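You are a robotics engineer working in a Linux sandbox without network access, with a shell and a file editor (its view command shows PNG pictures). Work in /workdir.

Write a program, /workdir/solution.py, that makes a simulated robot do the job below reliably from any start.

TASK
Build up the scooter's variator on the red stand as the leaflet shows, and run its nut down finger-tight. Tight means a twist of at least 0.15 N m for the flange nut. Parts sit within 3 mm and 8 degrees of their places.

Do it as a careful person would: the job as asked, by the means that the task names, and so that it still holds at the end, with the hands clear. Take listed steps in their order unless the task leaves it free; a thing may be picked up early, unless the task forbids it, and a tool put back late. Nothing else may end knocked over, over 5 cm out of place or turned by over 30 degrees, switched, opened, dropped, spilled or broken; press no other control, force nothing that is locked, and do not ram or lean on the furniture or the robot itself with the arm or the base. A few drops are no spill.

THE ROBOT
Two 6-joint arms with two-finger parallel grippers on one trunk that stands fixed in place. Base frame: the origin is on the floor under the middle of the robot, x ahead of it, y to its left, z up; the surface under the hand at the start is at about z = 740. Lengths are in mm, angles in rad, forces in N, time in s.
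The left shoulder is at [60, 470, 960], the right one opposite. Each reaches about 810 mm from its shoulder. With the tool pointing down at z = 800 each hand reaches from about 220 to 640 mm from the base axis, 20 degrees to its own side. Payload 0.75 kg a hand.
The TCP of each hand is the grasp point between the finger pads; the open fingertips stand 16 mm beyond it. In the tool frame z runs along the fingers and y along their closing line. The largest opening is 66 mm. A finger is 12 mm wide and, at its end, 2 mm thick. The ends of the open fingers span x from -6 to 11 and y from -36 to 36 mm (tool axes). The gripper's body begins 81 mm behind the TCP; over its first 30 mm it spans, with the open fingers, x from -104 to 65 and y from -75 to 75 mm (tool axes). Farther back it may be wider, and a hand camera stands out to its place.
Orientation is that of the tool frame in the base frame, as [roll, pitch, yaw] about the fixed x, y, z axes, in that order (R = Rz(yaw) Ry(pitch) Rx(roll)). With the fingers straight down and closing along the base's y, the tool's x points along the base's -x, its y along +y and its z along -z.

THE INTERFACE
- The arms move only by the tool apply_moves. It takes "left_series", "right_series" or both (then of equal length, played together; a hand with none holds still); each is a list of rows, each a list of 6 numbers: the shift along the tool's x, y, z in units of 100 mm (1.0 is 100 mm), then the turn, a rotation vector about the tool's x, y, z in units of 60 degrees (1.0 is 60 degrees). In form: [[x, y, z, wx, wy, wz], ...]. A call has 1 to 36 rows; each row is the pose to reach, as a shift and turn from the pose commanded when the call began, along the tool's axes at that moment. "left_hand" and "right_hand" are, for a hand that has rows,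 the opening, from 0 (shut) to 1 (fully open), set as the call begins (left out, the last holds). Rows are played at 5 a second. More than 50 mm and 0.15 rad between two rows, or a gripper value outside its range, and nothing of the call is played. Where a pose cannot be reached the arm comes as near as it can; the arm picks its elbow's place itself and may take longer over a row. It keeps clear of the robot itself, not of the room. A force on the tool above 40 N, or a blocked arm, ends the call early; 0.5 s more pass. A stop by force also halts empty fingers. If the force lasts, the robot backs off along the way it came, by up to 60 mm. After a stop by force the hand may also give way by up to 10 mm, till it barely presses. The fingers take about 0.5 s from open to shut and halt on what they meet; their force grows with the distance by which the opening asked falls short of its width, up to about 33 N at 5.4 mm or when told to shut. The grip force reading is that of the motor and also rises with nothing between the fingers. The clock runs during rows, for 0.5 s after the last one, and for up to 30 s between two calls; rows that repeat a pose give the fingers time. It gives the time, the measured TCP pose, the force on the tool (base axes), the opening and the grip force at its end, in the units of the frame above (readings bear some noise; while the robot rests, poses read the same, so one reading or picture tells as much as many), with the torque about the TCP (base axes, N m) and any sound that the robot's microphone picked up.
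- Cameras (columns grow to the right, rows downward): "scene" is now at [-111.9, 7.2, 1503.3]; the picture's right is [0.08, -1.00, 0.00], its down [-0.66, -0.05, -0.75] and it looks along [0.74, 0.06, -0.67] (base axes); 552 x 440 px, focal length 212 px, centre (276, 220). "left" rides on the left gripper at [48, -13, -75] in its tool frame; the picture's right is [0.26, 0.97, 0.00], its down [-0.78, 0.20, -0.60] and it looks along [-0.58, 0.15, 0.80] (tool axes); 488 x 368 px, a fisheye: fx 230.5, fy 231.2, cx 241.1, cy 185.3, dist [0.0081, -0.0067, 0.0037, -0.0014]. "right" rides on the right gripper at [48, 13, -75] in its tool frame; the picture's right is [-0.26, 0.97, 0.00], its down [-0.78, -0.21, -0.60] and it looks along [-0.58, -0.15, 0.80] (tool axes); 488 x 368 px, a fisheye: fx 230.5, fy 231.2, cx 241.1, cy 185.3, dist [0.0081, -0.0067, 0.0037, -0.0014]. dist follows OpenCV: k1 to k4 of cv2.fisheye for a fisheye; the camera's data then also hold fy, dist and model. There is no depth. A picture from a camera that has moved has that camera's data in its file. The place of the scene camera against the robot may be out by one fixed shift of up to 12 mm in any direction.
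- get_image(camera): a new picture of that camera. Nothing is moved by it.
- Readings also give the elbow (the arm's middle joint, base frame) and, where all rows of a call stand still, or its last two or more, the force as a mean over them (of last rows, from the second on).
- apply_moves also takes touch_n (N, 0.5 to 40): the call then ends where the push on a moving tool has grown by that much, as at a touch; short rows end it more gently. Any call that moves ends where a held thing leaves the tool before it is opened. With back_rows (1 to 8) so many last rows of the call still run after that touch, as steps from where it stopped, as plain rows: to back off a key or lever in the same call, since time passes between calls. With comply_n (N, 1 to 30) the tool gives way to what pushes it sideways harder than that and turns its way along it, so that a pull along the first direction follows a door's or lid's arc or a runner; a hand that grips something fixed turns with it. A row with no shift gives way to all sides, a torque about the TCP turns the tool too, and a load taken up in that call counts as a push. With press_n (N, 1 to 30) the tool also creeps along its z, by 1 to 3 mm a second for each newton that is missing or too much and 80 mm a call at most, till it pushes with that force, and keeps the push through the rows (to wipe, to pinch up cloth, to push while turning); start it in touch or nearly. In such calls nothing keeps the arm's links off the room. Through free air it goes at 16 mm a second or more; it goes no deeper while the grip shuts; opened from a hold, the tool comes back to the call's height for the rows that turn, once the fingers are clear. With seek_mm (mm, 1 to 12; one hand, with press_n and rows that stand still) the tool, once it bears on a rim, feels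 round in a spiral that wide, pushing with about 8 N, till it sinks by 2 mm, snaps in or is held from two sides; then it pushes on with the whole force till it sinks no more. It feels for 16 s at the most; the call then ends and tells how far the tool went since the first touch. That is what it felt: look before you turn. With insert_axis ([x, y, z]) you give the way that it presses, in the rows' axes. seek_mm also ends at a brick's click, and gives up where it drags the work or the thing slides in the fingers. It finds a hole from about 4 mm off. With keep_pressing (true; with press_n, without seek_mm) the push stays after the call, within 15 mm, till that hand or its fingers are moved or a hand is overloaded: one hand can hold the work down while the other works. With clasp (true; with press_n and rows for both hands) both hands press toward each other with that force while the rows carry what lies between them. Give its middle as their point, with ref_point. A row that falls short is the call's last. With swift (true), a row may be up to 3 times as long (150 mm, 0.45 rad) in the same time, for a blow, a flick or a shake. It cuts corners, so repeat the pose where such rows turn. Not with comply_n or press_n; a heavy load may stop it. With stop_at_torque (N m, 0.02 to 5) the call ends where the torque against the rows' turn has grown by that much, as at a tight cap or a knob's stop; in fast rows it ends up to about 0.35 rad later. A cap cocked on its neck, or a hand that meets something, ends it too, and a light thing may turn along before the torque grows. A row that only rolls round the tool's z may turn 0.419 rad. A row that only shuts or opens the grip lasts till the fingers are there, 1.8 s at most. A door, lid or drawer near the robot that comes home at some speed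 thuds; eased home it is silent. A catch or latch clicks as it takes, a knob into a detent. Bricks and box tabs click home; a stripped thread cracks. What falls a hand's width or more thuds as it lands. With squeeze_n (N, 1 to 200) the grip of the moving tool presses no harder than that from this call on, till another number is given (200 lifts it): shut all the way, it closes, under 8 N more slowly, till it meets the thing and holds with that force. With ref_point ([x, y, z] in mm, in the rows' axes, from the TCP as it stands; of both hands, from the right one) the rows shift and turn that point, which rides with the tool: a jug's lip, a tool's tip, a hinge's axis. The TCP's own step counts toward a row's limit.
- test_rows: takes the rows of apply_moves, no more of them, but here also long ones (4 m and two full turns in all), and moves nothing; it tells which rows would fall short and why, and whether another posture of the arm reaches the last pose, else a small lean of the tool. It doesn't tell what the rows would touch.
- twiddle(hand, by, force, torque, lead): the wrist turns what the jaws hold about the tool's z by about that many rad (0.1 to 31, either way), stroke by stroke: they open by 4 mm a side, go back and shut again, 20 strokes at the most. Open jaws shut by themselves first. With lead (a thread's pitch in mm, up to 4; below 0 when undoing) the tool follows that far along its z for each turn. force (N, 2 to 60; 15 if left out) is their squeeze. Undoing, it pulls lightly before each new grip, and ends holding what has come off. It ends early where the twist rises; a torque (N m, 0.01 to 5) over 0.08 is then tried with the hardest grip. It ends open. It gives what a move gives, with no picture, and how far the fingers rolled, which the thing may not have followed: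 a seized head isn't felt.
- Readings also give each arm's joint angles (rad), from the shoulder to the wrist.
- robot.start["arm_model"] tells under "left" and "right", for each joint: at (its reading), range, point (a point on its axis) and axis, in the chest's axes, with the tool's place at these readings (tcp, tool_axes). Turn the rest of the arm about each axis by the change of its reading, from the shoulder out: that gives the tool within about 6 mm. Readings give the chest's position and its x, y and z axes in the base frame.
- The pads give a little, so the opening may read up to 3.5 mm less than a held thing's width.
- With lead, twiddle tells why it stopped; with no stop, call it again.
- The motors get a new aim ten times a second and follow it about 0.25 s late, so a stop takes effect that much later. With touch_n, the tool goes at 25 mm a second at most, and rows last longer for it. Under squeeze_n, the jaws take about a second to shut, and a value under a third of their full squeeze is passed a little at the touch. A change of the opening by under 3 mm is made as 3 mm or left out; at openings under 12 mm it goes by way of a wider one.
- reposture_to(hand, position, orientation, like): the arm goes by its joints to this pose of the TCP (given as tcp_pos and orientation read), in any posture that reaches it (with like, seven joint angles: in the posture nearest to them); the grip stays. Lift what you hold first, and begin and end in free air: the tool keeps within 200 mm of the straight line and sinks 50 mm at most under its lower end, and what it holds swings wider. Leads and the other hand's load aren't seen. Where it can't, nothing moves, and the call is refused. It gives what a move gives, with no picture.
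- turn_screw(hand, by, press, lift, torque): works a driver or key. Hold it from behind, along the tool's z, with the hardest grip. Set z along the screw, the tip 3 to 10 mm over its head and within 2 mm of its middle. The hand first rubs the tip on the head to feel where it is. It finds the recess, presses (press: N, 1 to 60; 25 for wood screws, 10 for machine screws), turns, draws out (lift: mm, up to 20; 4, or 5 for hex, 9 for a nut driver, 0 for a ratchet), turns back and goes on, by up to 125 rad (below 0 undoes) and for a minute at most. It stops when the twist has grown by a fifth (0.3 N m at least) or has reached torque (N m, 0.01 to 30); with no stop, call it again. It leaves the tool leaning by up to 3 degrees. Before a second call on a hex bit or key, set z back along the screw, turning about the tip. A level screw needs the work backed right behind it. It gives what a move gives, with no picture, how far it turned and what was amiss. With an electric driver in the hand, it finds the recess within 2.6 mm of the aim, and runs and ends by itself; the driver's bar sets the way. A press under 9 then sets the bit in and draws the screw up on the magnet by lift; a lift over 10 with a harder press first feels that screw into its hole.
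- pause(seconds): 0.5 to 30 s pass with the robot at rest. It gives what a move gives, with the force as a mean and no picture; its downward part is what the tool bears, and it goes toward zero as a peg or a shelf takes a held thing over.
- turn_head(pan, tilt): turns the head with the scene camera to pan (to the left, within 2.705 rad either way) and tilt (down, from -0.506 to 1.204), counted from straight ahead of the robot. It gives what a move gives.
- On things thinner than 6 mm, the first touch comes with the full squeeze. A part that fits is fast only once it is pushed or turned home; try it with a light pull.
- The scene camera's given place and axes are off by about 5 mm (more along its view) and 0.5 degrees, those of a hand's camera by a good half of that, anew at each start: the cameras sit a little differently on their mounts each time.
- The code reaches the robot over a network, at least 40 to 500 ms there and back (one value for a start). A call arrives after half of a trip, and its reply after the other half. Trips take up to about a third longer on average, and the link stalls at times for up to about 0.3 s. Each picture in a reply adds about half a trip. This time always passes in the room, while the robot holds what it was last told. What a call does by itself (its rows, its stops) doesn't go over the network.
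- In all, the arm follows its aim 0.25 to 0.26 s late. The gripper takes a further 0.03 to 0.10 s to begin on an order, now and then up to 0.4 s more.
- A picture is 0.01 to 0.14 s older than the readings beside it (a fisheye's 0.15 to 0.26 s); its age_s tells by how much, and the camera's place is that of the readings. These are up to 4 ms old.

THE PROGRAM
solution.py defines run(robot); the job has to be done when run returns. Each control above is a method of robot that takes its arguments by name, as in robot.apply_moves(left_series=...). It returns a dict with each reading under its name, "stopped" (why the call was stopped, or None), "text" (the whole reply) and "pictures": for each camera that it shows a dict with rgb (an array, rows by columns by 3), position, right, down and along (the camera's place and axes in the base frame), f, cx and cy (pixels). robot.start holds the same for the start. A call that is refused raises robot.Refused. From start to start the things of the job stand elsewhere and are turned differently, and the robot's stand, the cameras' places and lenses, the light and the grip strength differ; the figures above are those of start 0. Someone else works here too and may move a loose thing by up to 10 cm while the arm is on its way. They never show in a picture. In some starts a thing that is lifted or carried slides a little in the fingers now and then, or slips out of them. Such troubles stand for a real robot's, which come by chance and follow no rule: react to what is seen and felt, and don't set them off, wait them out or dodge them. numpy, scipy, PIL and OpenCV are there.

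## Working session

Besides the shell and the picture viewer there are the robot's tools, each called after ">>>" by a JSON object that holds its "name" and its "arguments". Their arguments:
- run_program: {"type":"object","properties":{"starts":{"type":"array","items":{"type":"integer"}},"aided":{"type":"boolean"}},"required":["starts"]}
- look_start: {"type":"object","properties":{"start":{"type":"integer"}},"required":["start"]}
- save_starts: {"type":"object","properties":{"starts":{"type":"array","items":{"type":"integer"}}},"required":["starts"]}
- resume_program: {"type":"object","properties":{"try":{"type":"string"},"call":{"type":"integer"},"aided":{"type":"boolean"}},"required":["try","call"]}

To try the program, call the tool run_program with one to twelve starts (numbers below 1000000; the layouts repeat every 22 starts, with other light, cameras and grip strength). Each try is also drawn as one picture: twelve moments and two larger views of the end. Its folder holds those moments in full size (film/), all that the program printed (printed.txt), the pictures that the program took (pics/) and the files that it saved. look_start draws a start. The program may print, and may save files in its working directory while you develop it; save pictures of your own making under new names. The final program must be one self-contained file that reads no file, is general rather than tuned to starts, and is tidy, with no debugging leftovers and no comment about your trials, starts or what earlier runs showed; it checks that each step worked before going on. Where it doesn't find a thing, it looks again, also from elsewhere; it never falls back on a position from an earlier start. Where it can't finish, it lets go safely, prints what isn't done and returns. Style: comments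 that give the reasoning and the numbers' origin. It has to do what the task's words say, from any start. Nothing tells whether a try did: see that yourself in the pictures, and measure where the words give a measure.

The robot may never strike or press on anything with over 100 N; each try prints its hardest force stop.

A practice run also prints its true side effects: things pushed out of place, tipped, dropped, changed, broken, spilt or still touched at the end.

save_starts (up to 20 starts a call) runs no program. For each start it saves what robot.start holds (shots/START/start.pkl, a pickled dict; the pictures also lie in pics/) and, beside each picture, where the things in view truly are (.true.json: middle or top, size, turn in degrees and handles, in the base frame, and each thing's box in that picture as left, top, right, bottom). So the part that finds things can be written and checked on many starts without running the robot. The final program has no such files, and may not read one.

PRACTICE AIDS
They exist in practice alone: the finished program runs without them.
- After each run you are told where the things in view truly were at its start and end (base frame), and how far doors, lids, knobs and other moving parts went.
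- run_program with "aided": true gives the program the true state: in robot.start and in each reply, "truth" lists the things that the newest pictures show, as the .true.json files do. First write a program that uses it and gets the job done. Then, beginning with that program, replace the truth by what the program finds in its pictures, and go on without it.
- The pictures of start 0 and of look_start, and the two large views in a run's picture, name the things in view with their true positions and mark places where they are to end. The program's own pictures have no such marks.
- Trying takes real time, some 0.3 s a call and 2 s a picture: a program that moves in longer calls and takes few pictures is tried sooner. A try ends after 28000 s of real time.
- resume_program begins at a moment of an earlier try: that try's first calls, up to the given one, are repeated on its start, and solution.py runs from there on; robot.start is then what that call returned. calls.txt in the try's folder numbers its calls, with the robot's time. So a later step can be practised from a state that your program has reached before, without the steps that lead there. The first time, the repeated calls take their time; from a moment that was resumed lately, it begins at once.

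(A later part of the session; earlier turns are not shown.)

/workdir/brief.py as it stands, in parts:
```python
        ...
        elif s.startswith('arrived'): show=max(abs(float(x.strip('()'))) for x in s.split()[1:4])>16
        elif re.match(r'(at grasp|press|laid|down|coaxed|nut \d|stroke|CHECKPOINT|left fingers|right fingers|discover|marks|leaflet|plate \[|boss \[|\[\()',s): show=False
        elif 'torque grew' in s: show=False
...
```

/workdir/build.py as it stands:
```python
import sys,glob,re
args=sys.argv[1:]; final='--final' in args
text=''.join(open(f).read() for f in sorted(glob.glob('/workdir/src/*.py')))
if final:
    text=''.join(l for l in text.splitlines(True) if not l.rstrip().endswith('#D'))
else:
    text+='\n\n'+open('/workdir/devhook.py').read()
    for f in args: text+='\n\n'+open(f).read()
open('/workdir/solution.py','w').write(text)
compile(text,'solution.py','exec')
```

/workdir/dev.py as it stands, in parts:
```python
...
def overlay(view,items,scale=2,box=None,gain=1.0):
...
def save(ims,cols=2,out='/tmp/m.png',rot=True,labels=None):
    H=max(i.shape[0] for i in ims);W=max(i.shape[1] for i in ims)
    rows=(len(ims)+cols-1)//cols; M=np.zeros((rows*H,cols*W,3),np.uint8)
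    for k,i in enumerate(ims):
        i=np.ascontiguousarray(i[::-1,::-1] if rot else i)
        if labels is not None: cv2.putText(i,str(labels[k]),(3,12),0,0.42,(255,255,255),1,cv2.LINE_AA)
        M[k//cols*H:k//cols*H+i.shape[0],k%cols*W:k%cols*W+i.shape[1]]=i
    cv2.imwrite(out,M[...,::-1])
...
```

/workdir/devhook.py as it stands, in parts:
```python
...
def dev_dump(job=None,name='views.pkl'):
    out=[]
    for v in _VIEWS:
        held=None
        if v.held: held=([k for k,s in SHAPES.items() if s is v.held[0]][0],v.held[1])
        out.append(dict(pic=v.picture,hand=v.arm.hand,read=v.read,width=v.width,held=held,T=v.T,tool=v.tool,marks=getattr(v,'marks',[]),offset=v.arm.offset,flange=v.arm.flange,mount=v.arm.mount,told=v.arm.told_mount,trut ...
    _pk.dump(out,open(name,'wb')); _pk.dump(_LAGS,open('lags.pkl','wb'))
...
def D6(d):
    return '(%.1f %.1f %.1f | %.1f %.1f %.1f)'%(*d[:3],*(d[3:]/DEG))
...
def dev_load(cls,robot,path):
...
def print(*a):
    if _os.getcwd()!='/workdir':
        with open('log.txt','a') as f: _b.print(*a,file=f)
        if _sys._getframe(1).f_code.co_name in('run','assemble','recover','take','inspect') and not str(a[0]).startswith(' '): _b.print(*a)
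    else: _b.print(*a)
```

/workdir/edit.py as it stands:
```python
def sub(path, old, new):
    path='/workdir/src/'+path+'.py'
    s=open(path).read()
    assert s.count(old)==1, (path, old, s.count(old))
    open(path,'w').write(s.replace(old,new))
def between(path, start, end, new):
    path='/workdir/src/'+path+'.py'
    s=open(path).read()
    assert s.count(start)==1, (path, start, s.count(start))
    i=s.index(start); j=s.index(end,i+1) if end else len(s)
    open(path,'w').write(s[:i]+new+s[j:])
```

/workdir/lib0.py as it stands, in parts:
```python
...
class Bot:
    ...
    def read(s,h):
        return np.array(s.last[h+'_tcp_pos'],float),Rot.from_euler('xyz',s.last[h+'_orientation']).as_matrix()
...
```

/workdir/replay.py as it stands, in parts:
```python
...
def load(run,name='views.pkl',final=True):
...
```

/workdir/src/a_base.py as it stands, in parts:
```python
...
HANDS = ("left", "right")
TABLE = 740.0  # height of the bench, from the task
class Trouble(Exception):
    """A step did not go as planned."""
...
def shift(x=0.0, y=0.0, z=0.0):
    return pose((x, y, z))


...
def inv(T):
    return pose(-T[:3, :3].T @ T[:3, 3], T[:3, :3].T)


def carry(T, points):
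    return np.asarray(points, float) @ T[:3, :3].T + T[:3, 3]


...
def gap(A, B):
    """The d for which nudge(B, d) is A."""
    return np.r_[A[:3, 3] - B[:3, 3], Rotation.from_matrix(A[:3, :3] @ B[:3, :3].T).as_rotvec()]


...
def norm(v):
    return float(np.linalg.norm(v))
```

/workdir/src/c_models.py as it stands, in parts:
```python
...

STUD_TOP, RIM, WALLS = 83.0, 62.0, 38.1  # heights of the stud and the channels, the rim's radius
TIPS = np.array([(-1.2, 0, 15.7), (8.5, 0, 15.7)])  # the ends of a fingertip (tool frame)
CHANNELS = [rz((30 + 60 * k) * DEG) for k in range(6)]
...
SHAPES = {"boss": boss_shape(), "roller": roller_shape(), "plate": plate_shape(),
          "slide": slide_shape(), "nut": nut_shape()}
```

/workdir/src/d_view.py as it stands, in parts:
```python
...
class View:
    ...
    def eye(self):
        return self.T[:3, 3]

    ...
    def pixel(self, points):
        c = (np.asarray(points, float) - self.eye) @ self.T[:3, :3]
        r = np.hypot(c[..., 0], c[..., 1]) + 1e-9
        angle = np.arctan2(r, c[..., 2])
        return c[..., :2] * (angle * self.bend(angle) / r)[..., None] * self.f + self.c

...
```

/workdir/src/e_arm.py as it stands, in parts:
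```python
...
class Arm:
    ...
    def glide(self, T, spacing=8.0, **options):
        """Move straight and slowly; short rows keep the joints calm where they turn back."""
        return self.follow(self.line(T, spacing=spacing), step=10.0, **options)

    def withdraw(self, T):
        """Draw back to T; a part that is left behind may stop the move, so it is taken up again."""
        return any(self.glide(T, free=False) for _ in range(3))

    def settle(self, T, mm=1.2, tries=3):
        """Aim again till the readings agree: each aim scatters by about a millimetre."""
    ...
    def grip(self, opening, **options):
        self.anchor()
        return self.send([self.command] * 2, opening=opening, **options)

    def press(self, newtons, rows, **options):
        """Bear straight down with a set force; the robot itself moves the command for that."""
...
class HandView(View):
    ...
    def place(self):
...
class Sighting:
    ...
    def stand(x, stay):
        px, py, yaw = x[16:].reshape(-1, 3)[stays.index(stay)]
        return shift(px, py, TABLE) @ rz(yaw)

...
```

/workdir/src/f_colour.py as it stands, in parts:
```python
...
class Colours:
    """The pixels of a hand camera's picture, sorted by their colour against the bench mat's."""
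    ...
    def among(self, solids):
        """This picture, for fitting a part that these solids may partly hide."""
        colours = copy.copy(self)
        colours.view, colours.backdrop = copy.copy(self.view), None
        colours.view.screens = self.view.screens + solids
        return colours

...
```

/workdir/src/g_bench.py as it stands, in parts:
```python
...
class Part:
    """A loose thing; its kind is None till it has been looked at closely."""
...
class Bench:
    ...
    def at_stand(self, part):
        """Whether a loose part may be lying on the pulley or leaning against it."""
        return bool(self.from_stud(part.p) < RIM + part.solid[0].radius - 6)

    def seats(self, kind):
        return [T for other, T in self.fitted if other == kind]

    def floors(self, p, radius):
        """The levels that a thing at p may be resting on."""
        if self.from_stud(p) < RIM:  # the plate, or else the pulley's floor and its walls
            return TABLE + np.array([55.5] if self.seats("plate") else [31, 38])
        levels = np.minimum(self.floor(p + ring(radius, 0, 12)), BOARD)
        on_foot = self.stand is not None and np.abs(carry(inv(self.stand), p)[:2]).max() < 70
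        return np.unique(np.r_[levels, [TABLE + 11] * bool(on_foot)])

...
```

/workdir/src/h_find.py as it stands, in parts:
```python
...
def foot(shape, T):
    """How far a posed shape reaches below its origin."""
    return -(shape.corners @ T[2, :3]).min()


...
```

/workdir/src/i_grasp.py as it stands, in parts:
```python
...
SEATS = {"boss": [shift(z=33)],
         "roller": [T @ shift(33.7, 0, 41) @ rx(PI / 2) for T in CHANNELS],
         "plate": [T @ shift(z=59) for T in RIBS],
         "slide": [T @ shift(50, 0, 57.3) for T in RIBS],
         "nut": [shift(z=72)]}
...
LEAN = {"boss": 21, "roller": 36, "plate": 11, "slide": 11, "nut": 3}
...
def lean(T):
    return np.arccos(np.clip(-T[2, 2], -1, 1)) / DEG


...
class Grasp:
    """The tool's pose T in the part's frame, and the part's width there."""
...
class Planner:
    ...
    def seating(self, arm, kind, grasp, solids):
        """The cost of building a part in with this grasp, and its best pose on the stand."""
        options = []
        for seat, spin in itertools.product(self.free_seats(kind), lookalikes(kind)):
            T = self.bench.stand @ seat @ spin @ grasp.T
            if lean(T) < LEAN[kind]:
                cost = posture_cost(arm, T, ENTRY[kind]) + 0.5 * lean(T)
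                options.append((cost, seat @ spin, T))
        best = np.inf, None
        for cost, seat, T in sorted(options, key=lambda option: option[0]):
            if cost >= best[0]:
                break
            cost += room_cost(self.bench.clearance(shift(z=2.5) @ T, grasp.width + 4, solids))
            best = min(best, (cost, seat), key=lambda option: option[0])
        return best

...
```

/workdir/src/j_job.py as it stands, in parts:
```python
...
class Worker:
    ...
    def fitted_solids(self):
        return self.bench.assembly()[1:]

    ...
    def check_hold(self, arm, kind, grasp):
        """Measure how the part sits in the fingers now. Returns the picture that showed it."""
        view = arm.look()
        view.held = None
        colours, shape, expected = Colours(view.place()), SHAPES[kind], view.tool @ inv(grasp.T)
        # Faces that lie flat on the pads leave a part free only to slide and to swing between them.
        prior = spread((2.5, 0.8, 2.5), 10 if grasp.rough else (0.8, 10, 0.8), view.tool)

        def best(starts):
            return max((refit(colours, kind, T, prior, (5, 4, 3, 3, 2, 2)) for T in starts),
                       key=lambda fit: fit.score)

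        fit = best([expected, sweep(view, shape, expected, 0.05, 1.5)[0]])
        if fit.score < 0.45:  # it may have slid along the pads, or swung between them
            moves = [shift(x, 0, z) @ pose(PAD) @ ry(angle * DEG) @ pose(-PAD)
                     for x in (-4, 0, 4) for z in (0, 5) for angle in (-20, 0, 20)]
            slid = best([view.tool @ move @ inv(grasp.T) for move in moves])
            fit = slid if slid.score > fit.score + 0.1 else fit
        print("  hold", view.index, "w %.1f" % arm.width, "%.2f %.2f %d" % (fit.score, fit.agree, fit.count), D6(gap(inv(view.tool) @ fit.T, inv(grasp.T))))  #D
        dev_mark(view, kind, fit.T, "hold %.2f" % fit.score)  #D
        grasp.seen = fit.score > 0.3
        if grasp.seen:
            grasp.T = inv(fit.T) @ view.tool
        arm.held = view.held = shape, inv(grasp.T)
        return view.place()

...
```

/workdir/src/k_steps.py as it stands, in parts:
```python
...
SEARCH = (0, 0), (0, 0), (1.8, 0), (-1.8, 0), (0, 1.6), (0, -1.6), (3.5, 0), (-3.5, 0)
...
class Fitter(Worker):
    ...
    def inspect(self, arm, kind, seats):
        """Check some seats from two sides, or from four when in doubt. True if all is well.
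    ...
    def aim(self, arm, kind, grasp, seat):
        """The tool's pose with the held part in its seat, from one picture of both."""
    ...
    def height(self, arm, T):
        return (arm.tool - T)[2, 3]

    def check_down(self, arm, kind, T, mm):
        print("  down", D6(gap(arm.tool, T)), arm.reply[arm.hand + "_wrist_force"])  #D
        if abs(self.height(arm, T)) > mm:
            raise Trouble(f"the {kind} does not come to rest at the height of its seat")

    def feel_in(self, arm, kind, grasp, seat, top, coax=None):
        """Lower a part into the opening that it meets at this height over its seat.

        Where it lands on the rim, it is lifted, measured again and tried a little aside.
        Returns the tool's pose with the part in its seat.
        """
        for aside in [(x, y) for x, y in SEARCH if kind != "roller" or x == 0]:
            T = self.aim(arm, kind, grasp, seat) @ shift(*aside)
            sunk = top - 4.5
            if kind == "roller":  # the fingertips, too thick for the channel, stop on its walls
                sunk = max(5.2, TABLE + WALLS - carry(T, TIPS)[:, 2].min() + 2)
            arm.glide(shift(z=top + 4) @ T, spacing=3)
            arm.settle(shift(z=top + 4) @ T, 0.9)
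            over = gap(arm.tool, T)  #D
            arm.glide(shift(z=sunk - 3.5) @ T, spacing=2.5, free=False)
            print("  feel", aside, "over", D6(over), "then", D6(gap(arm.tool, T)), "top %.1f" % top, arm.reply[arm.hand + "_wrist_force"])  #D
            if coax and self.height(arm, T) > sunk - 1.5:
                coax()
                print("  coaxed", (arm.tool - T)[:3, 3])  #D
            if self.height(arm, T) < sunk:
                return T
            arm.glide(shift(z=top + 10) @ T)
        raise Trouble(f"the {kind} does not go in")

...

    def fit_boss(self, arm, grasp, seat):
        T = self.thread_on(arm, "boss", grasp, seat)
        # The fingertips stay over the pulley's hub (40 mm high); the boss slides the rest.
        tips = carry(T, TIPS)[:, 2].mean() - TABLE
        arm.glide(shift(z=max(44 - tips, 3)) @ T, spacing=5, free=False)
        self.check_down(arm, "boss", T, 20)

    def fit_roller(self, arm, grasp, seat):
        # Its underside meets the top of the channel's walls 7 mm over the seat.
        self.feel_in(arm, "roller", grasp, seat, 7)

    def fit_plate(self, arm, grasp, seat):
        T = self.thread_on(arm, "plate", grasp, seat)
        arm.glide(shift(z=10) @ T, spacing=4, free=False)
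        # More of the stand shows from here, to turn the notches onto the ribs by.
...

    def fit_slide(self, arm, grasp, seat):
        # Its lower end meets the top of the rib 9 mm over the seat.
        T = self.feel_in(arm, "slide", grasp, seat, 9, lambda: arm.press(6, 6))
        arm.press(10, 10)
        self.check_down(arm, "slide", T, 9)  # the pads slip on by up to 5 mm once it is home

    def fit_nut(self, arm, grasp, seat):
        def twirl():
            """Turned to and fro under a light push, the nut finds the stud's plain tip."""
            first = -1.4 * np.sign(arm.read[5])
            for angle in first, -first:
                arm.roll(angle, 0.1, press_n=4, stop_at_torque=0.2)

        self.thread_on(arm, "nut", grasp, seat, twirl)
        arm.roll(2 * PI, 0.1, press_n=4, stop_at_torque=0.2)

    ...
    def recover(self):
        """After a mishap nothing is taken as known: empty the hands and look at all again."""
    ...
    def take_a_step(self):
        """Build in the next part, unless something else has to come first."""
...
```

```bash
cd /workdir && sed -n 214,233p runs/034_start222/log.txt | cut -c1-170; echo; sed -n 205,232p runs/034_start226/log.txt | cut -c1-170; echo; sed -n 250,287p runs/034_start223/log.txt | grep -v "stand in\|press"| cut -c1-150
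```

```text
  stand in 104 left 0.90 200 (-0.1 0.9 -1.3 | 0.2 -0.1 0.2)
  seat plate 0.62 0.68 715 [-0.1 0.5 59.9 | z -0.00 -0.00 1.00 yaw -0.5] (-0.1 0.5 0.9 | 0.0 -0.1 -0.5)
  examine 105 [('slide', '0.87', '[500.5 244.2 758.3 | z -0.02 0.01 1.00 yaw -5.3]'), ('slide', '0.44', '[500.7 244.7 758.2 | z 0.09 1.00 -0.03 yaw -4.9]')]
plan slide cost 5 ('left', 20, 'lean 1', 32, True, '')
  pre-grasp 106 0.83 (-0.7 0.1 0.3 | 1.2 -0.1 0.6)
  at grasp (0.2 -0.7 0.2 | 0.1 -0.2 0.3)
  hold 107 w 19.1 0.74 0.83 94 (-0.4 0.3 -1.4 | 0.1 0.1 0.2)
  hold 108 w 19.1 0.74 0.79 101 (0.5 -0.1 -1.0 | 0.2 -0.4 0.1)
  stand in 108 left 0.90 172 (0.6 -1.2 -0.5 | 0.3 -0.2 -0.0)
  feel (0, 0) over (-0.5 0.1 12.3 | 0.3 0.2 0.2) then (1.9 -0.6 4.5 | -0.2 -0.4 -0.1) top 9.0 [1.7, -0.6, 7.4]
   press 6 (0.2 -0.2 -0.5 | -0.1 -0.1 -0.1) [2.1, -1.3, 11.2]
  coaxed [ 2.1 -0.8  4. ]
   press 10 (0.1 -0.2 -0.0 | -0.1 -0.1 0.0) [-0.7, 2.7, 13.5]
  down (2.2 -1.0 4.0 | -0.3 -0.6 -0.2) [-0.7, 2.7, 13.5]
  stand in 109 left 0.74 311 (0.4 0.1 -1.2 | 0.2 -0.1 0.1)
  stand in 110 left 0.74 427 (0.4 1.2 -1.4 | 0.2 -0.3 0.1)
  seat slide 0.22 0.30 183 [-24.5 43.0 56.9 | z -0.03 -0.02 1.00 yaw 121.1] (-0.5 -0.3 -0.4 | -2.2 0.2 1.1)
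  stand in 111 left 0.81 183 (0.4 -1.1 -1.0 | 0.1 0.1 -0.3)
  stand in 112 left 0.75 225 (-1.8 -0.3 -1.2 | 0.3 0.1 -0.1)
  seat slide 0.21 0.29 399 [-24.3 43.0 57.7 | z -0.04 0.00 1.00 yaw 122.1] (-0.6 -0.5 0.4 | -2.0 1.5 2.1)

  laid [335.0 269.2 750.1 | z -0.00 -0.00 1.00 yaw -120.1] foot 740.8 lean 53
  examine 102 [('slide', '0.91', '[335.1 265.5 748.4 | z -0.01 0.00 1.00 yaw -119.7]'), ('slide', '0.83', '[335.3 265.4 747.9 | z -0.01 0.00 1.00 yaw 60.8]')]
  examine 103 [('slide', '0.74', '[334.6 265.8 748.7 | z 0.00 -0.02 1.00 yaw -119.7]'), ('slide', '0.65', '[334.6 265.8 748.8 | z -0.00 -0.01 1.00 yaw 60.2]')]
plan slide cost 5 ('left', 20, 'lean 1', 32, True, '')
  pre-grasp 104 0.70 (-0.1 0.1 0.5 | -2.2 -0.5 -0.5)
  at grasp (-0.2 0.7 0.1 | -0.2 -0.1 0.1)
  hold 105 w 19.2 0.81 0.87 73 (-2.6 0.4 1.1 | -0.5 0.7 -0.3)
  hold 106 w 19.2 0.70 0.77 74 (0.0 0.1 0.3 | -0.1 1.4 -0.0)
  stand in 106 left 0.93 180 (0.2 0.8 0.5 | -0.1 -0.1 0.1)
  feel (0, 0) over (0.5 0.5 11.9 | -0.1 -0.1 0.3) then (1.0 -0.0 3.5 | -0.1 -0.2 0.3) top 9.0 [-1.0, 2.8, 5.3]
   press 6 (-0.0 0.1 -0.7 | -0.1 0.0 -0.0) [1.4, -0.9, 10.3]
  coaxed [1.  0.1 2.8]
   press 10 (-0.2 -0.2 -0.3 | -0.1 -0.1 0.0) [-0.7, 0.9, 13.6]
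  down (0.8 -0.1 2.5 | -0.3 -0.3 0.3) [-0.7, 0.9, 13.6]
  stand in 107 left 0.86 164 (-0.1 0.2 0.6 | -0.2 -0.2 -0.1)
  stand in 108 left 0.79 440 (0.1 0.7 0.3 | -0.0 0.2 0.1)
  seat slide 0.13 0.26 228 [-24.4 43.2 60.8 | z 0.00 0.05 1.00 yaw 120.6] (-0.4 -0.5 3.5 | 1.6 2.6 0.5)
  stand in 109 left 0.86 170 (-0.1 -0.5 -0.3 | -0.4 0.3 0.1)
  stand in 110 left 0.79 340 (0.1 0.0 -0.7 | 0.2 -0.2 -0.5)
  seat slide 0.17 0.31 453 [-24.8 42.3 60.2 | z -0.05 0.07 1.00 yaw 121.7] (-1.0 0.3 2.9 | -0.4 5.0 1.7)
a slide does not sit well
CHECKPOINT slide1 call 388 cpu 76
  stand in 111 left 0.69 259 (-0.1 -0.7 0.2 | -0.1 -0.1 0.0)
  stand in 112 left 0.83 234 (0.2 0.2 0.1 | -0.1 -0.2 -0.0)
  seat plate 0.61 0.67 724 [0.1 -0.3 60.1 | z 0.01 -0.00 1.00 yaw -119.0] (0.2 0.2 1.1 | -0.6 -0.1 1.0)
  examine 113 [('slide', '0.62', '[293.6 -19.9 801.0 | z -0.55 -0.46 0.69 yaw -140.4]'), ('slide', '0.42', '[292.6 -21.0 805.6 | z -0.03 0.02 -1.00 yaw -141.3]')]
  examine 114 [('slide', '0.73', '[293.9 -19.6 800.2 | z -0.57 -0.45 0.69 yaw -140.5]'), ('slide', '0.30', '[292.9 -20.8 806.7 | z 0.78 0.63 0.01 yaw 119.8]')]
plan slide cost 75 ('right', 20, 'lean 6', 32, False, '')

  examine 124 [('slide', '0.77', '[641.0 273.2 758.9 | z -0.02 -0.02 1.00 yaw -76.8]'), ('slide', '0.55', '[641.2 273.5 759.0 | z 0.01 -0.00 1.00 yaw 
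plan slide cost 28 ('left', 20, 'lean 9', 32, True, '')
  pre-grasp 125 0.71 (-0.1 -0.7 -0.6 | -1.2 1.2 0.0)
  at grasp (-2.3 2.4 7.0 | -0.7 -0.5 0.1)
  hold 126 w 19.2 0.84 0.90 130 (-0.1 0.4 -2.9 | -0.4 -0.7 0.7)
  hold 127 w 19.2 0.80 0.84 130 (0.1 -0.1 -0.0 | 0.2 0.6 -0.0)
  feel (0, 0) over (0.3 0.8 12.1 | 0.1 0.0 0.1) then (0.5 -0.5 7.6 | -0.2 -0.2 -0.2) top 9.0 [-0.8, 0.0, 12.5]
  coaxed [ 0.3 -0.4  7.3]
  hold 128 w 19.2 0.83 0.87 131 (-0.0 0.0 0.1 | -0.1 -0.1 0.2)
  feel (0, 0) over (-0.3 0.2 12.9 | -0.1 -0.0 0.0) then (0.2 -0.1 7.3 | -0.2 -0.0 -0.3) top 9.0 [-2.6, 6.4, 9.4]
  coaxed [ 0.4 -0.   7.2]
  hold 129 w 19.2 0.80 0.84 130 (0.0 -0.0 -0.1 | 0.0 -0.1 -0.0)
  feel (1.8, 0) over (-0.8 0.3 12.6 | 0.3 0.1 -0.2) then (-0.4 -0.9 8.7 | -0.2 -0.0 -0.2) top 9.0 [0.8, -0.6, 11.1]
  coaxed [ 0.5 -0.5  8. ]
  hold 130 w 18.7 0.75 0.81 126 (0.2 -0.2 -0.7 | 0.2 -7.6 -1.0)
  feel (-1.8, 0) over (-0.7 -0.5 12.7 | 0.1 0.1 0.0) then (0.2 -1.8 8.2 | -0.4 0.0 -0.1) top 9.0 [1.3, -1.9, 12.2]
  coaxed [ 0.2 -1.7  8.2]
  hold 131 w 18.7 0.77 0.83 125 (-0.1 0.1 0.3 | -0.3 -0.3 -0.2)
  feel (0, 1.6) over (0.2 -0.7 13.2 | 0.2 0.0 -0.3) then (0.7 -0.6 7.7 | -0.2 -0.2 0.0) top 9.0 [3.8, -0.1, 16.5]
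  coaxed [ 0.7 -0.4  7.7]
  hold 132 w 18.7 0.74 0.81 128 (0.1 0.1 0.2 | -0.4 1.0 0.0)
  feel (0, -1.6) over (0.1 0.4 14.2 | -0.2 0.1 0.1) then (3.0 -1.8 9.7 | -0.8 -0.7 -0.2) top 9.0 [1.4, -0.4, 12.3]
  coaxed [ 3.  -2.   9.6]
  hold 133 w 18.7 0.79 0.85 124 (-0.0 -0.1 -0.5 | -0.2 -1.9 -0.0)
the slide has turned in the fingers
```

```bash
cd /workdir && cat > t60.py <<'E'
exec(open('/workdir/replay.py').read())
ims=[];lab=[]
for run,idx in ('034_start222',(108,109,110,111)),('034_start226',(106,107,108,109)),('034_start223',(127,129,130,133)):
    arms,V=load(run)
    for i in idx:
        v=V[i]; m=[x for x in v.marks if x[0]=='slide']
        c=v.pixel((v.T@m[0][1])[:3,3])
        ims.append(overlay(v,[(SHAPES['slide'],v.T@m[0][1])] if i==idx[0] else [],3.2,(c,48),1.6)); lab.append(run[-3:]+' %d'%i)
save(ims,4,labels=lab)
E
python3 t60.py
```

```text
(no output)
```

View /tmp/m.png

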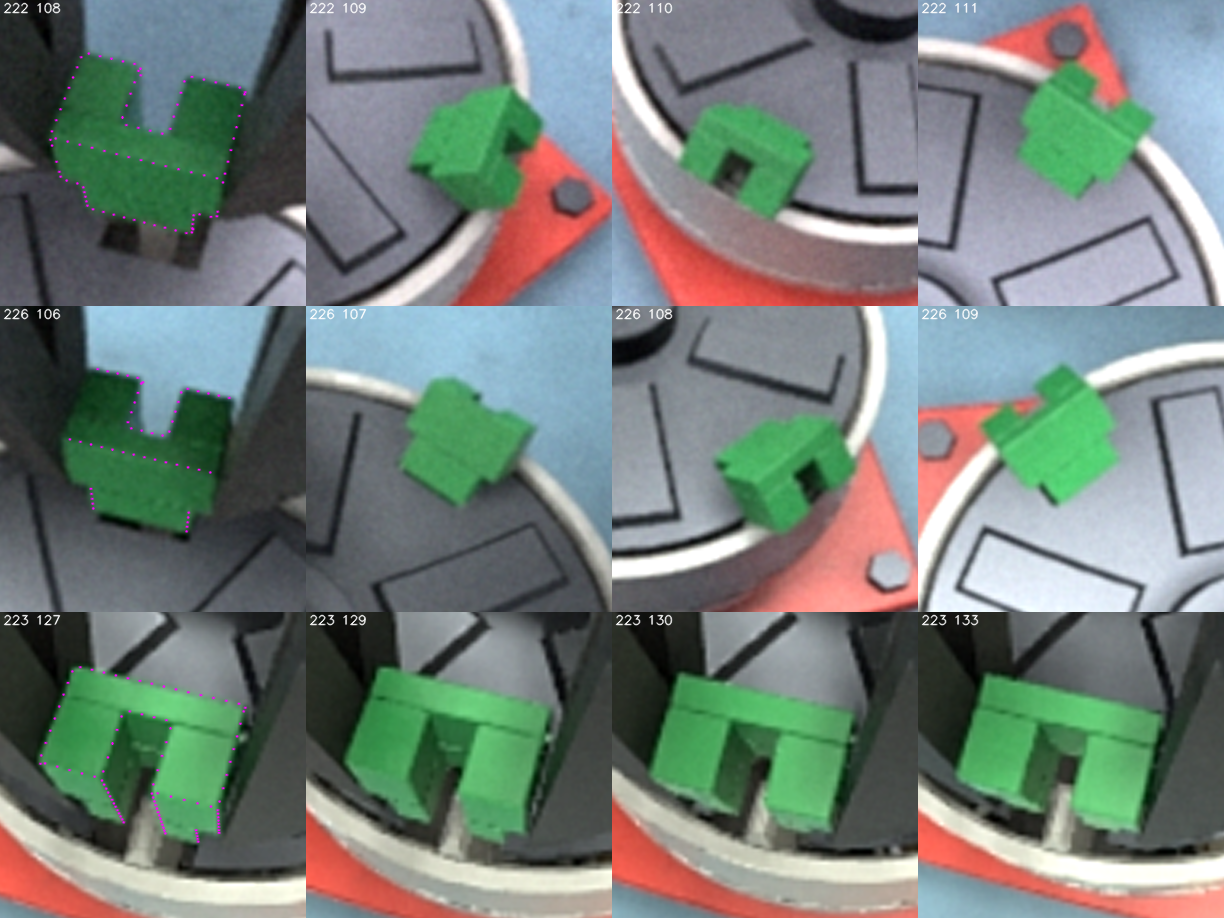

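```bash
cd /workdir && cat > t61.py <<'E'
import glob,re,os
rows=[]
for d in sorted(glob.glob('runs/03[1-9]_*')+glob.glob('runs/02[6-9]_*')):
    f=d+'/log.txt' if os.path.exists(d+'/log.txt') else d+'/printed.txt'
    L=open(f).read().splitlines()
    for i,l in enumerate(L):
        if l.startswith('  feel') and 'top 9.0' in l:
            z=float(re.search(r'then \(\S+ \S+ (\S+)',l).group(1))
            nxt=L[i+1:i+12]; down=None; seat=None
            for m in nxt:
                if m.startswith('  feel') or m.startswith('  hold'): break
                if m.startswith('  down') and down is None: down=float(m.split()[3])
                if m.startswith('  seat slide') and seat is None: seat=(float(m.split()[2]),float(m.split()[-5]))
            h=[m for m in L[i-3:i] if m.startswith('  hold')]
            rows.append((z,down,seat,d[5:]))
for r in sorted(rows,key=lambda r:r[0]): print(r[0],r[1],r[2],r[3] if r[0]>2.9 else '',end=' | ')
E
python3 t61.py
```

```text
-1.6 -4.1 (0.73, 1.2)  | -0.8 -4.4 (0.82, 0.2)  | -0.7 -4.0 (0.77, 0.6)  | -0.5 -17.3 (0.11, -0.5)  | -0.4 -3.9 (0.82, -0.0)  | -0.3 -3.0 (0.75, 0.6)  | -0.1 -3.3 (0.72, 0.4)  | 0.0 -3.4 (0.79, 0.2)  | 0.1 -3.7 (0.67, 0.5)  | 0.1 -2.5 (0.74, 0.4)  | 0.2 -1.7 (0.76, 0.3)  | 0.2 -3.9 (0.81, 0.3)  | 0.2 -3.4 (0.75, 0.1)  | 0.3 -3.1 (0.77, 0.5)  | 0.3 0.3 (0.69, 0.7)  | 0.4 -4.2 (0.71, 0.5)  | 0.4 -3.4 (0.61, 0.2)  | 0.5 -3.3 (0.79, 0.1)  | 0.5 -5.6 (0.82, 0.4)  | 0.6 -4.2 (0.76, 0.1)  | 0.6 -3.4 (0.82, 0.7)  | 0.6 -4.5 (0.75, 0.2)  | 0.6 -4.5 (0.74, 0.4)  | 0.8 -0.8 (0.64, 0.1)  | 0.9 -3.8 (0.77, 0.4)  | 0.9 -6.0 (0.77, 0.5)  | 1.0 -0.8 (0.71, 0.7)  | 1.0 -0.4 (0.81, 0.1)  | 1.0 -1.6 (0.61, 0.8)  | 1.0 -0.9 (0.68, 0.5)  | 1.1 -4.2 (0.72, 0.2)  | 1.1 -4.5 (0.8, 0.1)  | 1.1 -2.7 (0.78, 0.3)  | 1.2 -4.1 (0.79, 0.4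)  | 1.2 -0.4 (0.65, 0.2)  | 1.3 -1.5 (0.7, 0.6)  | 1.3 -4.3 (0.71, 0.1)  | 1.4 -3.2 (0.59, 0.3)  | 1.4 -3.2 (0.72, 0.3)  | 1.4 -1.0 (0.66, 0.3)  | 1.4 -4.8 (0.76, 0.7)  | 1.4 0.3 (0.68, -0.2)  | 1.4 -4.7 (0.74, 0.1)  | 1.4 -1.9 (0.77, 0.4)  | 1.5 -1.6 (0.82, 0.6)  | 1.6 -1.2 (0.75, 0.4)  | 1.6 -3.8 (0.79, 0.2)  | 1.6 -0.5 (0.74, 0.1)  | 1.7 -4.4 (0.76, 0.3)  | 1.7 -2.9 (0.71, 0.3)  | 1.8 -3.8 (0.83, 0.1)  | 1.8 -2.2 (0.78, 0.6)  | 1.8 1.8 (0.72, 0.3)  | 1.9 -2.4 (0.78, 0.0)  | 1.9 -3.3 (0.72, 1.0)  | 2.0 -3.5 (0.77, 0.2)  | 2.1 -4.1 (0.83, 0.3)  | 2.5 0.9 (0.58, 0.3)  | 2.5 -3.8 (0.7, 0.2)  | 2.5 -1.2 (0.68, 1.0)  | 2.6 -4.5 (0.74, 0.3)  | 2.8 -1.5 (0.66, 0.6)  | 3.5 2.5 (0.13, 3.5) 034_start226 | 3.7 -5.1 (0.72, 0.7) 026_start110 | 3.7 1.3 (0.72, 0.2) 034_start226 | 3.9 -2.3 (0.68, 0.0) 034_start224 | 4.0 3.6 (0.71, 0.2) 032_start151 | 4.4 -3.7 (0.54, 0.5) 032_start153 | 4.5 4.0 (0.22, -0.4) 034_start222 | 7.3 None None 034_start223 | 7.6 None None 034_start223 | 7.7 None None 034_start223 | 8.2 None None 034_start223 | 8.3 None None 033_start135 | 8.7 None None 034_start223 | 9.7 None None 034_start223 | 
```

```bash
cd /workdir && cat > /tmp/e.py <<'E'
exec(open('/workdir/edit.py').read())
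sub('j_job','''        colours, shape, expected = Colours(view.place()), SHAPES[kind], view.tool @ inv(grasp.T)
''','''        colours = Colours(view.place()).among(self.fitted_solids())
        shape, expected = SHAPES[kind], view.tool @ inv(grasp.T)
''')
sub('j_job','''for angle in (-20, 0, 20)]
            slid''','''for angle in range(-40, 41, 20)]
            slid''')
sub('k_steps','''        self.check_down(arm, "slide", T, 9)  # the pads slip on by up to 5 mm once it is home
''','''        self.check_down(arm, "slide", T, 9)  # the pads slip on by up to 5 mm once it is home
        if self.height(arm, T) > 1:  # if it caught on the rib and swung over, it must not be let go
            self.aim(arm, "slide", grasp, seat)
''')
sub('i_grasp','''            if lean(T) < LEAN[kind]:
''','''            # The plate is too thin to count for much in the clearance, but it stops the fingertips.
            stopped = kind == "slide" and carry(T, TIPS)[:, 2].min() < TABLE + PLATE_TOP - 2.5
            if lean(T) < LEAN[kind] and not stopped:
''')
sub('c_models','''STUD_TOP, RIM, WALLS = 83.0, 62.0, 38.1  # heights of the stud and the channels, the rim's radius
''','''STUD_TOP, WALLS, PLATE_TOP = 83.0, 38.1, 55.5  # heights of the stud, the channels, the seated plate
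RIM = 62.0  # the pulley's radius
''')
sub('g_bench','np.array([55.5] if','np.array([PLATE_TOP] if')
E
python3 /tmp/e.py; ls exp | tail -3; cat exp/$(ls -t exp | head -1); cat > t60.py <<'E'
exec(open('/workdir/replay.py').read())
for run,idx in ('034_start222',(108,109)),('034_start226',(106,107)):
    arms,V=load(run); a,b=[V[i].call for i in idx]
    print(run,a,b); print(''.join(open('runs/%s/calls.txt'%run).readlines()[a-1:b]))
E
python3 t60.py; grep -n "CHECKPOINT" runs/034_start222/log.txt | tail -6;  grep -n "CHECKPOINT" runs/034_start226/log.txt | tail -5; grep -n -B9 "down (.* 3.6 |" runs/032_start151/printed.txt | cut -c1-120
```

```text
e7.py
e8.py
e9.py
# drop the boss and the plate on and beside the stand, and recover
def run(robot):
    robot=Counter(robot); w=Fitter(robot); rng=np.random.default_rng(int(robot.start['left_tcp_pos'][2]*10))
    global PATIENCE; PATIENCE=1e5
    def truth(kind):
        for v in _VIEWS[::-1]:
            for t in v.truth or []:
                if t['name']=={'boss':'steel boss','plate':'ramp plate'}[kind]: return v.index,t['centre'],t['tilt']
    try:
        w.get_to_know(); w.bring_stand_near(); dev_save(w,'near')
        for kind,radii in ('boss',(20,40,58)),('plate',(30,60,85)):
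            for r in radii:
                arm,grasp=w.fetch(kind)
                seat=w.planner.seating(arm,kind,grasp,w.bench.solids())[1]
                a=heading(SHOULDER[arm.hand]-w.bench.stand[:3,3])+rng.uniform(-1.2,1.2)
                w.travel(arm,shift(r*np.cos(a),r*np.sin(a),ENTRY[kind]+8)@w.bench.stand@seat@grasp.T)
                arm.held=None; arm.grip(50); print('DROPPED',kind,r,'view',len(_VIEWS))
                w.rise(); print('relocate',w.relocate_stand())
                views=w.search_stand(); print('TRUTH',truth(kind),[P6(p.T) for p in w.candidates(kind)])
                if not w.candidates(kind):
                    w.take_stock(views+w.sweep_bench()); print('TRUTH',truth(kind),[P6(p.T) for p in w.candidates(kind)])
                for _ in range(3):
                    for part in w.candidates(kind):
                        if w.bench.at_stand(part): w.clear_away(part,[])
                if not w.candidates(kind) or w.bench.at_stand(w.candidates(kind)[0]): print('LOST',kind); break
            else:
                if kind=='boss': w.build_in(kind)
    except Exception as error:
        __import__("traceback").print_exc()
    dev_dump()
034_start222 403 412
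403 956.1 s get_image
404 957.8 s apply_moves
405 960.0 s apply_moves
406 962.0 s apply_moves
407 964.9 s apply_moves
408 966.0 s reposture_to
409 967.4 s apply_moves
410 970.2 s apply_moves
411 974.7 s apply_moves
412 975.0 s get_image

034_start226 370 380
370 770.0 s get_image
371 771.5 s apply_moves
372 772.9 s apply_moves
373 774.7 s apply_moves
374 776.4 s apply_moves
375 779.0 s apply_moves
376 779.8 s reposture_to
377 780.8 s apply_moves
378 783.4 s apply_moves
379 785.8 s apply_moves
380 785.8 s get_image

174:CHECKPOINT roller6 call 329 cpu 67
198:CHECKPOINT plate1 call 362 cpu 71
212:CHECKPOINT slide1 call 387 cpu 72
235:CHECKPOINT slide1 call 420 cpu 75
255:CHECKPOINT slide2 call 453 cpu 92
295:CHECKPOINT slide3 call 527 cpu 129
170:CHECKPOINT plate1 call 291 cpu 61
184:CHECKPOINT slide1 call 313 cpu 63
226:CHECKPOINT slide1 call 388 cpu 76
252:CHECKPOINT slide2 call 434 cpu 88
272:CHECKPOINT slide3 call 465 cpu 95
179-  pre-grasp 88 0.85 (0.8 0.1 -1.3 | -0.3 -0.7 1.0)
180-  at grasp (-0.2 -0.4 0.5 | 0.2 0.1 0.0)
181-  hold 89 w 19.2 0.74 0.83 103 (-0.1 0.2 -1.4 | 0.3 -0.7 -0.0)
182-  hold 90 w 19.2 0.82 0.87 96 (0.3 -0.1 -0.3 | 0.1 0.0 0.1)
183-  stand in 90 left 0.89 175 (-0.1 1.8 0.0 | 0.3 -0.1 -0.3)
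184-  feel (0, 0) over (-0.6 -0.1 12.5 | 0.0 -0.0 0.1) then (-0.9 -0.3 4.0 | -0.0 -0.0 -0.1) top 9.0 [-2.4, 2.6, 7.4]
185-   press 6 (0.3 -0.3 -0.3 | -0.1 -0.1 -0.0) [-1.8, 2.3, 11.7]
186-  coaxed [-0.6 -0.6  3.7]
187-   press 10 (-0.0 -0.2 -0.1 | -0.1 -0.0 -0.1) [-3.9, 4.7, 13.0]
188:  down (-0.6 -0.8 3.6 | -0.2 -0.2 -0.2) [-3.9, 4.7, 13.0]
```

```bash
cd /workdir && cat > exp/e20.py <<'E'
def run(robot):
    t=robot.start['t']
    run,ck,vi=('034_start222','slide1',108) if t>900 else ('034_start226','slide1',106)
    w=dev_load(Fitter,robot,'/workdir/runs/%s/%s.ck'%(run,ck))
    d=_pk.load(open('/workdir/runs/%s/views.pkl'%run,'rb'))[vi]
    arm=w.arms[HANDS.index(d['hand'])]; arm.command_known=False
    for a in w.arms: a.command_known=False
    grasp=Grasp(inv(d['held'][1]),20,True); arm.held=SHAPES['slide'],d['held'][1]
    w.bench.parts=[p for p in w.bench.parts if not w.bench.at_stand(p)]
    w.carried=Part('green',np.eye(4),'slide'),grasp
    seat=min(SEATS['slide'],key=lambda T: norm((w.bench.stand@T-arm.tool)[:2,3]))
    try:
        try:
            w.aim(arm,'slide',grasp,seat); print('no alarm')
        except Trouble as e:
            print(e); w.recover(); w.take_a_step(); w.take_a_step()
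    except Exception:
        __import__("traceback").print_exc()
    dev_dump()
E
python3 build.py exp/e20.py
```

```text
(no output)
```

>>> {"name": "resume_program", "arguments": {"try": "034_start222", "call": 407}}

```text
start 222: the program ran to its end; ended at 966 s after 1 calls; force stops 0; side effects: var slide0 is still touched; picture: runs/035_start222/film.png
truly, at the start (base frame, mm): variator pulley middle [502.0, -59.0, 781.0], turned 19.0 degrees; steel boss middle [554.0, 81.0, 768.0], turned -152.0 degrees; ramp plate middle [548.0, -308.0, 761.0], turned -79.0 degrees; roller weight middle [416.0, 250.0, 747.0], turned 97.0 degrees; roller weight middle [514.0, -217.0, 759.0], turned 171.0 degrees; roller weight middle [496.0, 96.0, 759.0], turned 107.0 degrees; roller weight middle [389.0, -213.0, 747.0], turned 69.0 degrees; roller weight middle [667.0, 148.0, 747.0], turned -90.0 degrees; roller weight middle [667.0, -333.0, 747.0], turned 45.0 degrees; slide piece middle [500.0, 246.0, 758.0], turned -5.0 degrees; slide piece middle [445.0, 150.0, 758.0], turned -57.0 degrees; slide piece middle [563.0, 174.0, 758.0], turned 16.0 degrees; flange nut middle [659.0, -229.0, 752.0], turned 143.0 degrees; parts board middle [540.0, 165.0, 748.0], turned -90.0 degrees; duster middle [509.0, 407.0, 759.0], its own corners [[434.0, 465.0, 769.0], [487.0, 412.0, 741.0], [467.0, 349.0, 741.0], [581.0, 480.0, 741.0]], 28% lying open
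truly, at the end (base frame, mm): variator pulley middle [339.0, 16.0, 781.0], turned 27.0 degrees; ramp plate middle [339.0, 16.0, 801.0], turned -93.0 degrees; roller weight middle [354.0, -13.0, 781.0], turned -62.0 degrees; slide piece middle [299.0, 41.0, 802.0], turned 147.0 degrees; slide piece middle [384.0, 39.0, 801.0], turned 27.0 degrees; parts board middle [540.0, 165.0, 748.0], turned -90.0 degrees; parts board middle [540.0, -285.0, 748.0], turned -90.0 degrees; duster middle [509.0, 407.0, 759.0], its own corners [[434.0, 465.0, 769.0], [487.0, 412.0, 741.0], [467.0, 349.0, 741.0], [581.0, 480.0, 741.0]], 28% lying open
no alarm
```

>>> {"name": "resume_program", "arguments": {"try": "034_start226", "call": 375}}

```text
start 226: the program ran to its end; ended at 779 s after 1 calls; force stops 1, the hardest at 40 N; side effects: var slide2 is still touched; var slide2 does not stay where it was left; var plate does not stay where it was left; var slide0 does not stay where it was left; picture: runs/036_start226/film.png
truly, at the start (base frame, mm): variator pulley middle [465.0, 43.0, 781.0], turned 95.0 degrees; steel boss middle [513.0, 187.0, 768.0], turned 100.0 degrees; ramp plate middle [515.0, -100.0, 762.0], turned -176.0 degrees; roller weight middle [554.0, 208.0, 759.0], turned -23.0 degrees; roller weight middle [668.0, -263.0, 747.0], turned -74.0 degrees; roller weight middle [679.0, 355.0, 747.0], turned -132.0 degrees; roller weight middle [513.0, -230.0, 759.0], turned -150.0 degrees; roller weight middle [495.0, 384.0, 750.0], turned 170.0 degrees; roller weight middle [626.0, -149.0, 759.0], turned 179.0 degrees; slide piece middle [457.0, 209.0, 758.0], turned 102.0 degrees; slide piece middle [596.0, 375.0, 758.0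], turned 81.0 degrees; flange nut middle [614.0, -211.0, 755.0], turned 24.0 degrees; parts board middle [540.0, 265.0, 748.0], turned -90.0 degrees; parts board middle [535.0, -183.0, 748.0], turned -91.0 degrees; duster middle [509.0, 507.0, 759.0], its own corners [[434.0, 565.0, 769.0], [487.0, 512.0, 741.0], [467.0, 449.0, 741.0], [581.0, 580.0, 741.0]], 28% lying open
truly, at the end (base frame, mm): variator pulley middle [337.0, 15.0, 781.0], turned 98.0 degrees; ramp plate middle [337.0, 15.0, 801.0], turned -141.0 degrees; slide piece middle [330.0, 64.0, 801.0], turned 99.0 degrees; slide piece middle [302.0, -14.0, 802.0], turned -141.0 degrees; parts board middle [535.0, -183.0, 748.0], turned -91.0 degrees; parts board middle [540.0, 265.0, 748.0], turned -90.0 degrees
no alarm
```

```bash
cd /workdir && cat > /tmp/e.py <<'E'
exec(open('/workdir/edit.py').read())
sub('j_job','''        colours = Colours(view.place()).among(self.fitted_solids())
        shape, expected = SHAPES[kind], view.tool @ inv(grasp.T)
''','''        colours, shape, expected = Colours(view.place()), SHAPES[kind], view.tool @ inv(grasp.T)
''')
sub('j_job','''for angle in range(-40, 41, 20)]
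            slid''','''for angle in (-20, 0, 20)]
            slid''')
between('k_steps','''    def feel_in(self''','''    def fit_boss(self''','''    def attempts(self, arm, kind, grasp, seat, top):
        """Lower a part at the opening that it meets at this height over its seat, again and again.

        Yields the tool's pose with the part in its seat. If the caller finds that the part has
        not gone in, it is lifted, measured anew and tried a little aside.
        """
        for aside in [(x, y) for x, y in SEARCH if kind != "roller" or x == 0]:
            T = self.aim(arm, kind, grasp, seat) @ shift(*aside)
            arm.glide(shift(z=top + 4) @ T, spacing=3)
            arm.settle(shift(z=top + 4) @ T, 0.9)
            print("  feel", aside, "over", D6(gap(arm.tool, T)), "top %.1f" % top)  #D
            yield T
            arm.glide(shift(z=top + 10) @ T)
        raise Trouble(f"the {kind} does not go in")

    def sinks(self, arm, T, mm):
        """Whether the hand gets to within mm of T's height; it aims 3.5 mm lower, to bear on."""
        arm.glide(shift(z=mm - 3.5) @ T, spacing=2.5, free=False)
        print("  then", D6(gap(arm.tool, T)), "need %.1f" % mm, arm.reply[arm.hand + "_wrist_force"])  #D
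        return self.height(arm, T) < mm

    def thread_on(self, arm, kind, grasp, seat, coax=None):
        """Get a part 4.5 mm down over the tip of the stud."""
        top = STUD_TOP + foot(SHAPES[kind], seat) - seat[2, 3]
        for T in self.attempts(arm, kind, grasp, seat, top):
            self.sinks(arm, T, top - 4.5)
            if coax and self.height(arm, T) > top - 6:
                coax()
                print("  coaxed", (arm.tool - T)[:3, 3])  #D
            if self.height(arm, T) < top - 4.5:
                return T

''')
sub('k_steps','''        # Its underside meets the top of the channel's walls 7 mm over the seat.
        self.feel_in(arm, "roller", grasp, seat, 7)
''','''        # Its underside meets the top of the channel's walls 7 mm over the seat.
        for T in self.attempts(arm, "roller", grasp, seat, 7):
            # The fingertips, too thick for the channel, stop on its walls.
            if self.sinks(arm, T, max(5.2, TABLE + WALLS - carry(T, TIPS)[:, 2].min() + 2)):
                return
''')
between('k_steps','''    def fit_slide(self''','''    def fit_nut(self''','''    def fit_slide(self, arm, grasp, seat):
        # Its lower end meets the top of the rib 9 mm over the seat.
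        for T in self.attempts(arm, "slide", grasp, seat, 9):
            self.sinks(arm, T, 4.5)
            if self.height(arm, T) > 3:
                arm.press(6, 6)
            if self.height(arm, T) < 4.5:
                arm.press(10, 10)
            # The plate tips by some 4 mm under the push, so a slide that only stands on the edge
            # of its notch gets to about 3 mm over the seat, and one that is home to well below.
            if self.height(arm, T) < 1.2:
                return self.check_down(arm, "slide", T, 9)

''')
E
python3 /tmp/e.py; sed -n '/def height/,/def build_in/p' src/k_steps.py
```

```text
    def height(self, arm, T):
        return (arm.tool - T)[2, 3]

    def check_down(self, arm, kind, T, mm):
        print("  down", D6(gap(arm.tool, T)), arm.reply[arm.hand + "_wrist_force"])  #D
        if abs(self.height(arm, T)) > mm:
            raise Trouble(f"the {kind} does not come to rest at the height of its seat")

    def attempts(self, arm, kind, grasp, seat, top):
        """Lower a part at the opening that it meets at this height over its seat, again and again.

        Yields the tool's pose with the part in its seat. If the caller finds that the part has
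        not gone in, it is lifted, measured anew and tried a little aside.
        """
        for aside in [(x, y) for x, y in SEARCH if kind != "roller" or x == 0]:
            T = self.aim(arm, kind, grasp, seat) @ shift(*aside)
            arm.glide(shift(z=top + 4) @ T, spacing=3)
            arm.settle(shift(z=top + 4) @ T, 0.9)
            print("  feel", aside, "over", D6(gap(arm.tool, T)), "top %.1f" % top)  #D
            yield T
            arm.glide(shift(z=top + 10) @ T)
        raise Trouble(f"the {kind} does not go in")

    def sinks(self, arm, T, mm):
        """Whether the hand gets to within mm of T's height; it aims 3.5 mm lower, to bear on."""
        arm.glide(shift(z=mm - 3.5) @ T, spacing=2.5, free=False)
        print("  then", D6(gap(arm.tool, T)), "need %.1f" % mm, arm.reply[arm.hand + "_wrist_force"])  #D
        return self.height(arm, T) < mm

    def thread_on(self, arm, kind, grasp, seat, coax=None):
        """Get a part 4.5 mm down over the tip of the stud."""
        top = STUD_TOP + foot(SHAPES[kind], seat) - seat[2, 3]
        for T in self.attempts(arm, kind, grasp, seat, top):
            self.sinks(arm, T, top - 4.5)
            if coax and self.height(arm, T) > top - 6:
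                coax()
                print("  coaxed", (arm.tool - T)[:3, 3])  #D
            if self.height(arm, T) < top - 4.5:
                return T

    def fit_boss(self, arm, grasp, seat):
        T = self.thread_on(arm, "boss", grasp, seat)
        # The fingertips stay over the pulley's hub (40 mm high); the boss slides the rest.
        tips = carry(T, TIPS)[:, 2].mean() - TABLE
        arm.glide(shift(z=max(44 - tips, 3)) @ T, spacing=5, free=False)
        self.check_down(arm, "boss", T, 20)

    def fit_roller(self, arm, grasp, seat):
        # Its underside meets the top of the channel's walls 7 mm over the seat.
        for T in self.attempts(arm, "roller", grasp, seat, 7):
            # The fingertips, too thick for the channel, stop on its walls.
            if self.sinks(arm, T, max(5.2, TABLE + WALLS - carry(T, TIPS)[:, 2].min() + 2)):
                return

    def fit_plate(self, arm, grasp, seat):
        T = self.thread_on(arm, "plate", grasp, seat)
        arm.glide(shift(z=10) @ T, spacing=4, free=False)
        # More of the stand shows from here, to turn the notches onto the ribs by.
        T = self.aim(arm, "plate", grasp, seat)
        arm.glide(shift(z=5) @ T, spacing=3, free=False)
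        arm.glide(T, spacing=3, free=False)
        self.check_down(arm, "plate", T, 8)

    def fit_slide(self, arm, grasp, seat):
        # Its lower end meets the top of the rib 9 mm over the seat.
        for T in self.attempts(arm, "slide", grasp, seat, 9):
            self.sinks(arm, T, 4.5)
            if self.height(arm, T) > 3:
                arm.press(6, 6)
            if self.height(arm, T) < 4.5:
                arm.press(10, 10)
            # The plate tips by some 4 mm under the push, so a slide that only stands on the edge
            # of its notch gets to about 3 mm over the seat, and one that is home to well below.
            if self.height(arm, T) < 1.2:
                return self.check_down(arm, "slide", T, 9)

    def fit_nut(self, arm, grasp, seat):
        def twirl():
            """Turned to and fro under a light push, the nut finds the stud's plain tip."""
            first = -1.4 * np.sign(arm.read[5])
            for angle in first, -first:
                arm.roll(angle, 0.1, press_n=4, stop_at_torque=0.2)

        self.thread_on(arm, "nut", grasp, seat, twirl)
        arm.roll(2 * PI, 0.1, press_n=4, stop_at_torque=0.2)

    def build_in(self, kind):
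```

```bash
cd /workdir && cat > /tmp/e.py <<'E'
exec(open('/workdir/edit.py').read())
between('k_steps','''    def sinks(self''','''    def fit_boss(self''','''    def lower(self, arm, T, z):
        """Bear down towards z over T. Returns how high over T the hand comes to rest."""
        arm.glide(shift(z=z) @ T, spacing=2.5, free=False)
        print("  then", D6(gap(arm.tool, T)), "aim %.1f" % z, arm.reply[arm.hand + "_wrist_force"])  #D
        return self.height(arm, T)

    def thread_on(self, arm, kind, grasp, seat, coax=None):
        """Get a part at least 4.5 mm down over the tip of the stud."""
        top = STUD_TOP + foot(SHAPES[kind], seat) - seat[2, 3]
        for T in self.attempts(arm, kind, grasp, seat, top):
            if self.lower(arm, T, top - 8) > top - 6 and coax:
                coax()
                print("  coaxed", (arm.tool - T)[:3, 3])  #D
            if self.height(arm, T) < top - 4.5:
                return T

''')
sub('k_steps','''            if self.sinks(arm, T, max(5.2, TABLE + WALLS - carry(T, TIPS)[:, 2].min() + 2)):
''','''            enough = max(5.2, TABLE + WALLS - carry(T, TIPS)[:, 2].min() + 2)
            if self.lower(arm, T, enough - 3.5) < enough:
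''')
sub('k_steps','''            self.sinks(arm, T, 4.5)
            if self.height(arm, T) > 3:
''','''            if self.lower(arm, T, 1) > 3:
''')
E
python3 /tmp/e.py; sed -i "s/(at grasp|press|/(then|at grasp|press|/; s/elif s.startswith('feel'): show=.*/elif s.startswith('feel'): show=not s.startswith('feel (0, 0)') or any(x.strip().startswith('feel') for x in L[max(i-8,0):i])/" brief.py
cat > exp/e20.py <<'E'
def run(robot):
    t=robot.start['t']
    run,ck,vi=('034_start222','slide1',108) if t>900 else ('034_start226','slide1',106)
    w=dev_load(Fitter,robot,'/workdir/runs/%s/%s.ck'%(run,ck))
    d=_pk.load(open('/workdir/runs/%s/views.pkl'%run,'rb'))[vi]
    arm=w.arms[HANDS.index(d['hand'])]; arm.command_known=False
    for a in w.arms: a.command_known=False
    grasp=Grasp(inv(d['held'][1]),20,True); arm.held=SHAPES['slide'],d['held'][1]
    w.bench.parts=[p for p in w.bench.parts if not w.bench.at_stand(p)]
    w.carried=Part('green',np.eye(4),'slide'),grasp
    seat=min(SEATS['slide'],key=lambda T: norm((w.bench.stand@T-arm.tool)[:2,3]))
    try:
        arm.glide(shift(z=16)@arm.tool)
        w.fit_slide(arm,grasp,seat); w.bench.fitted.append(('slide',seat)); arm.held=None
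        arm.grip(28); arm.withdraw(shift(z=40) @ arm.tool @ shift(z=-10))
        w.inspect(arm,'slide',w.bench.seats('slide'))
    except Exception:
        __import__("traceback").print_exc()
    dev_dump()
E
python3 build.py exp/e20.py
```

```text
(no output)
```

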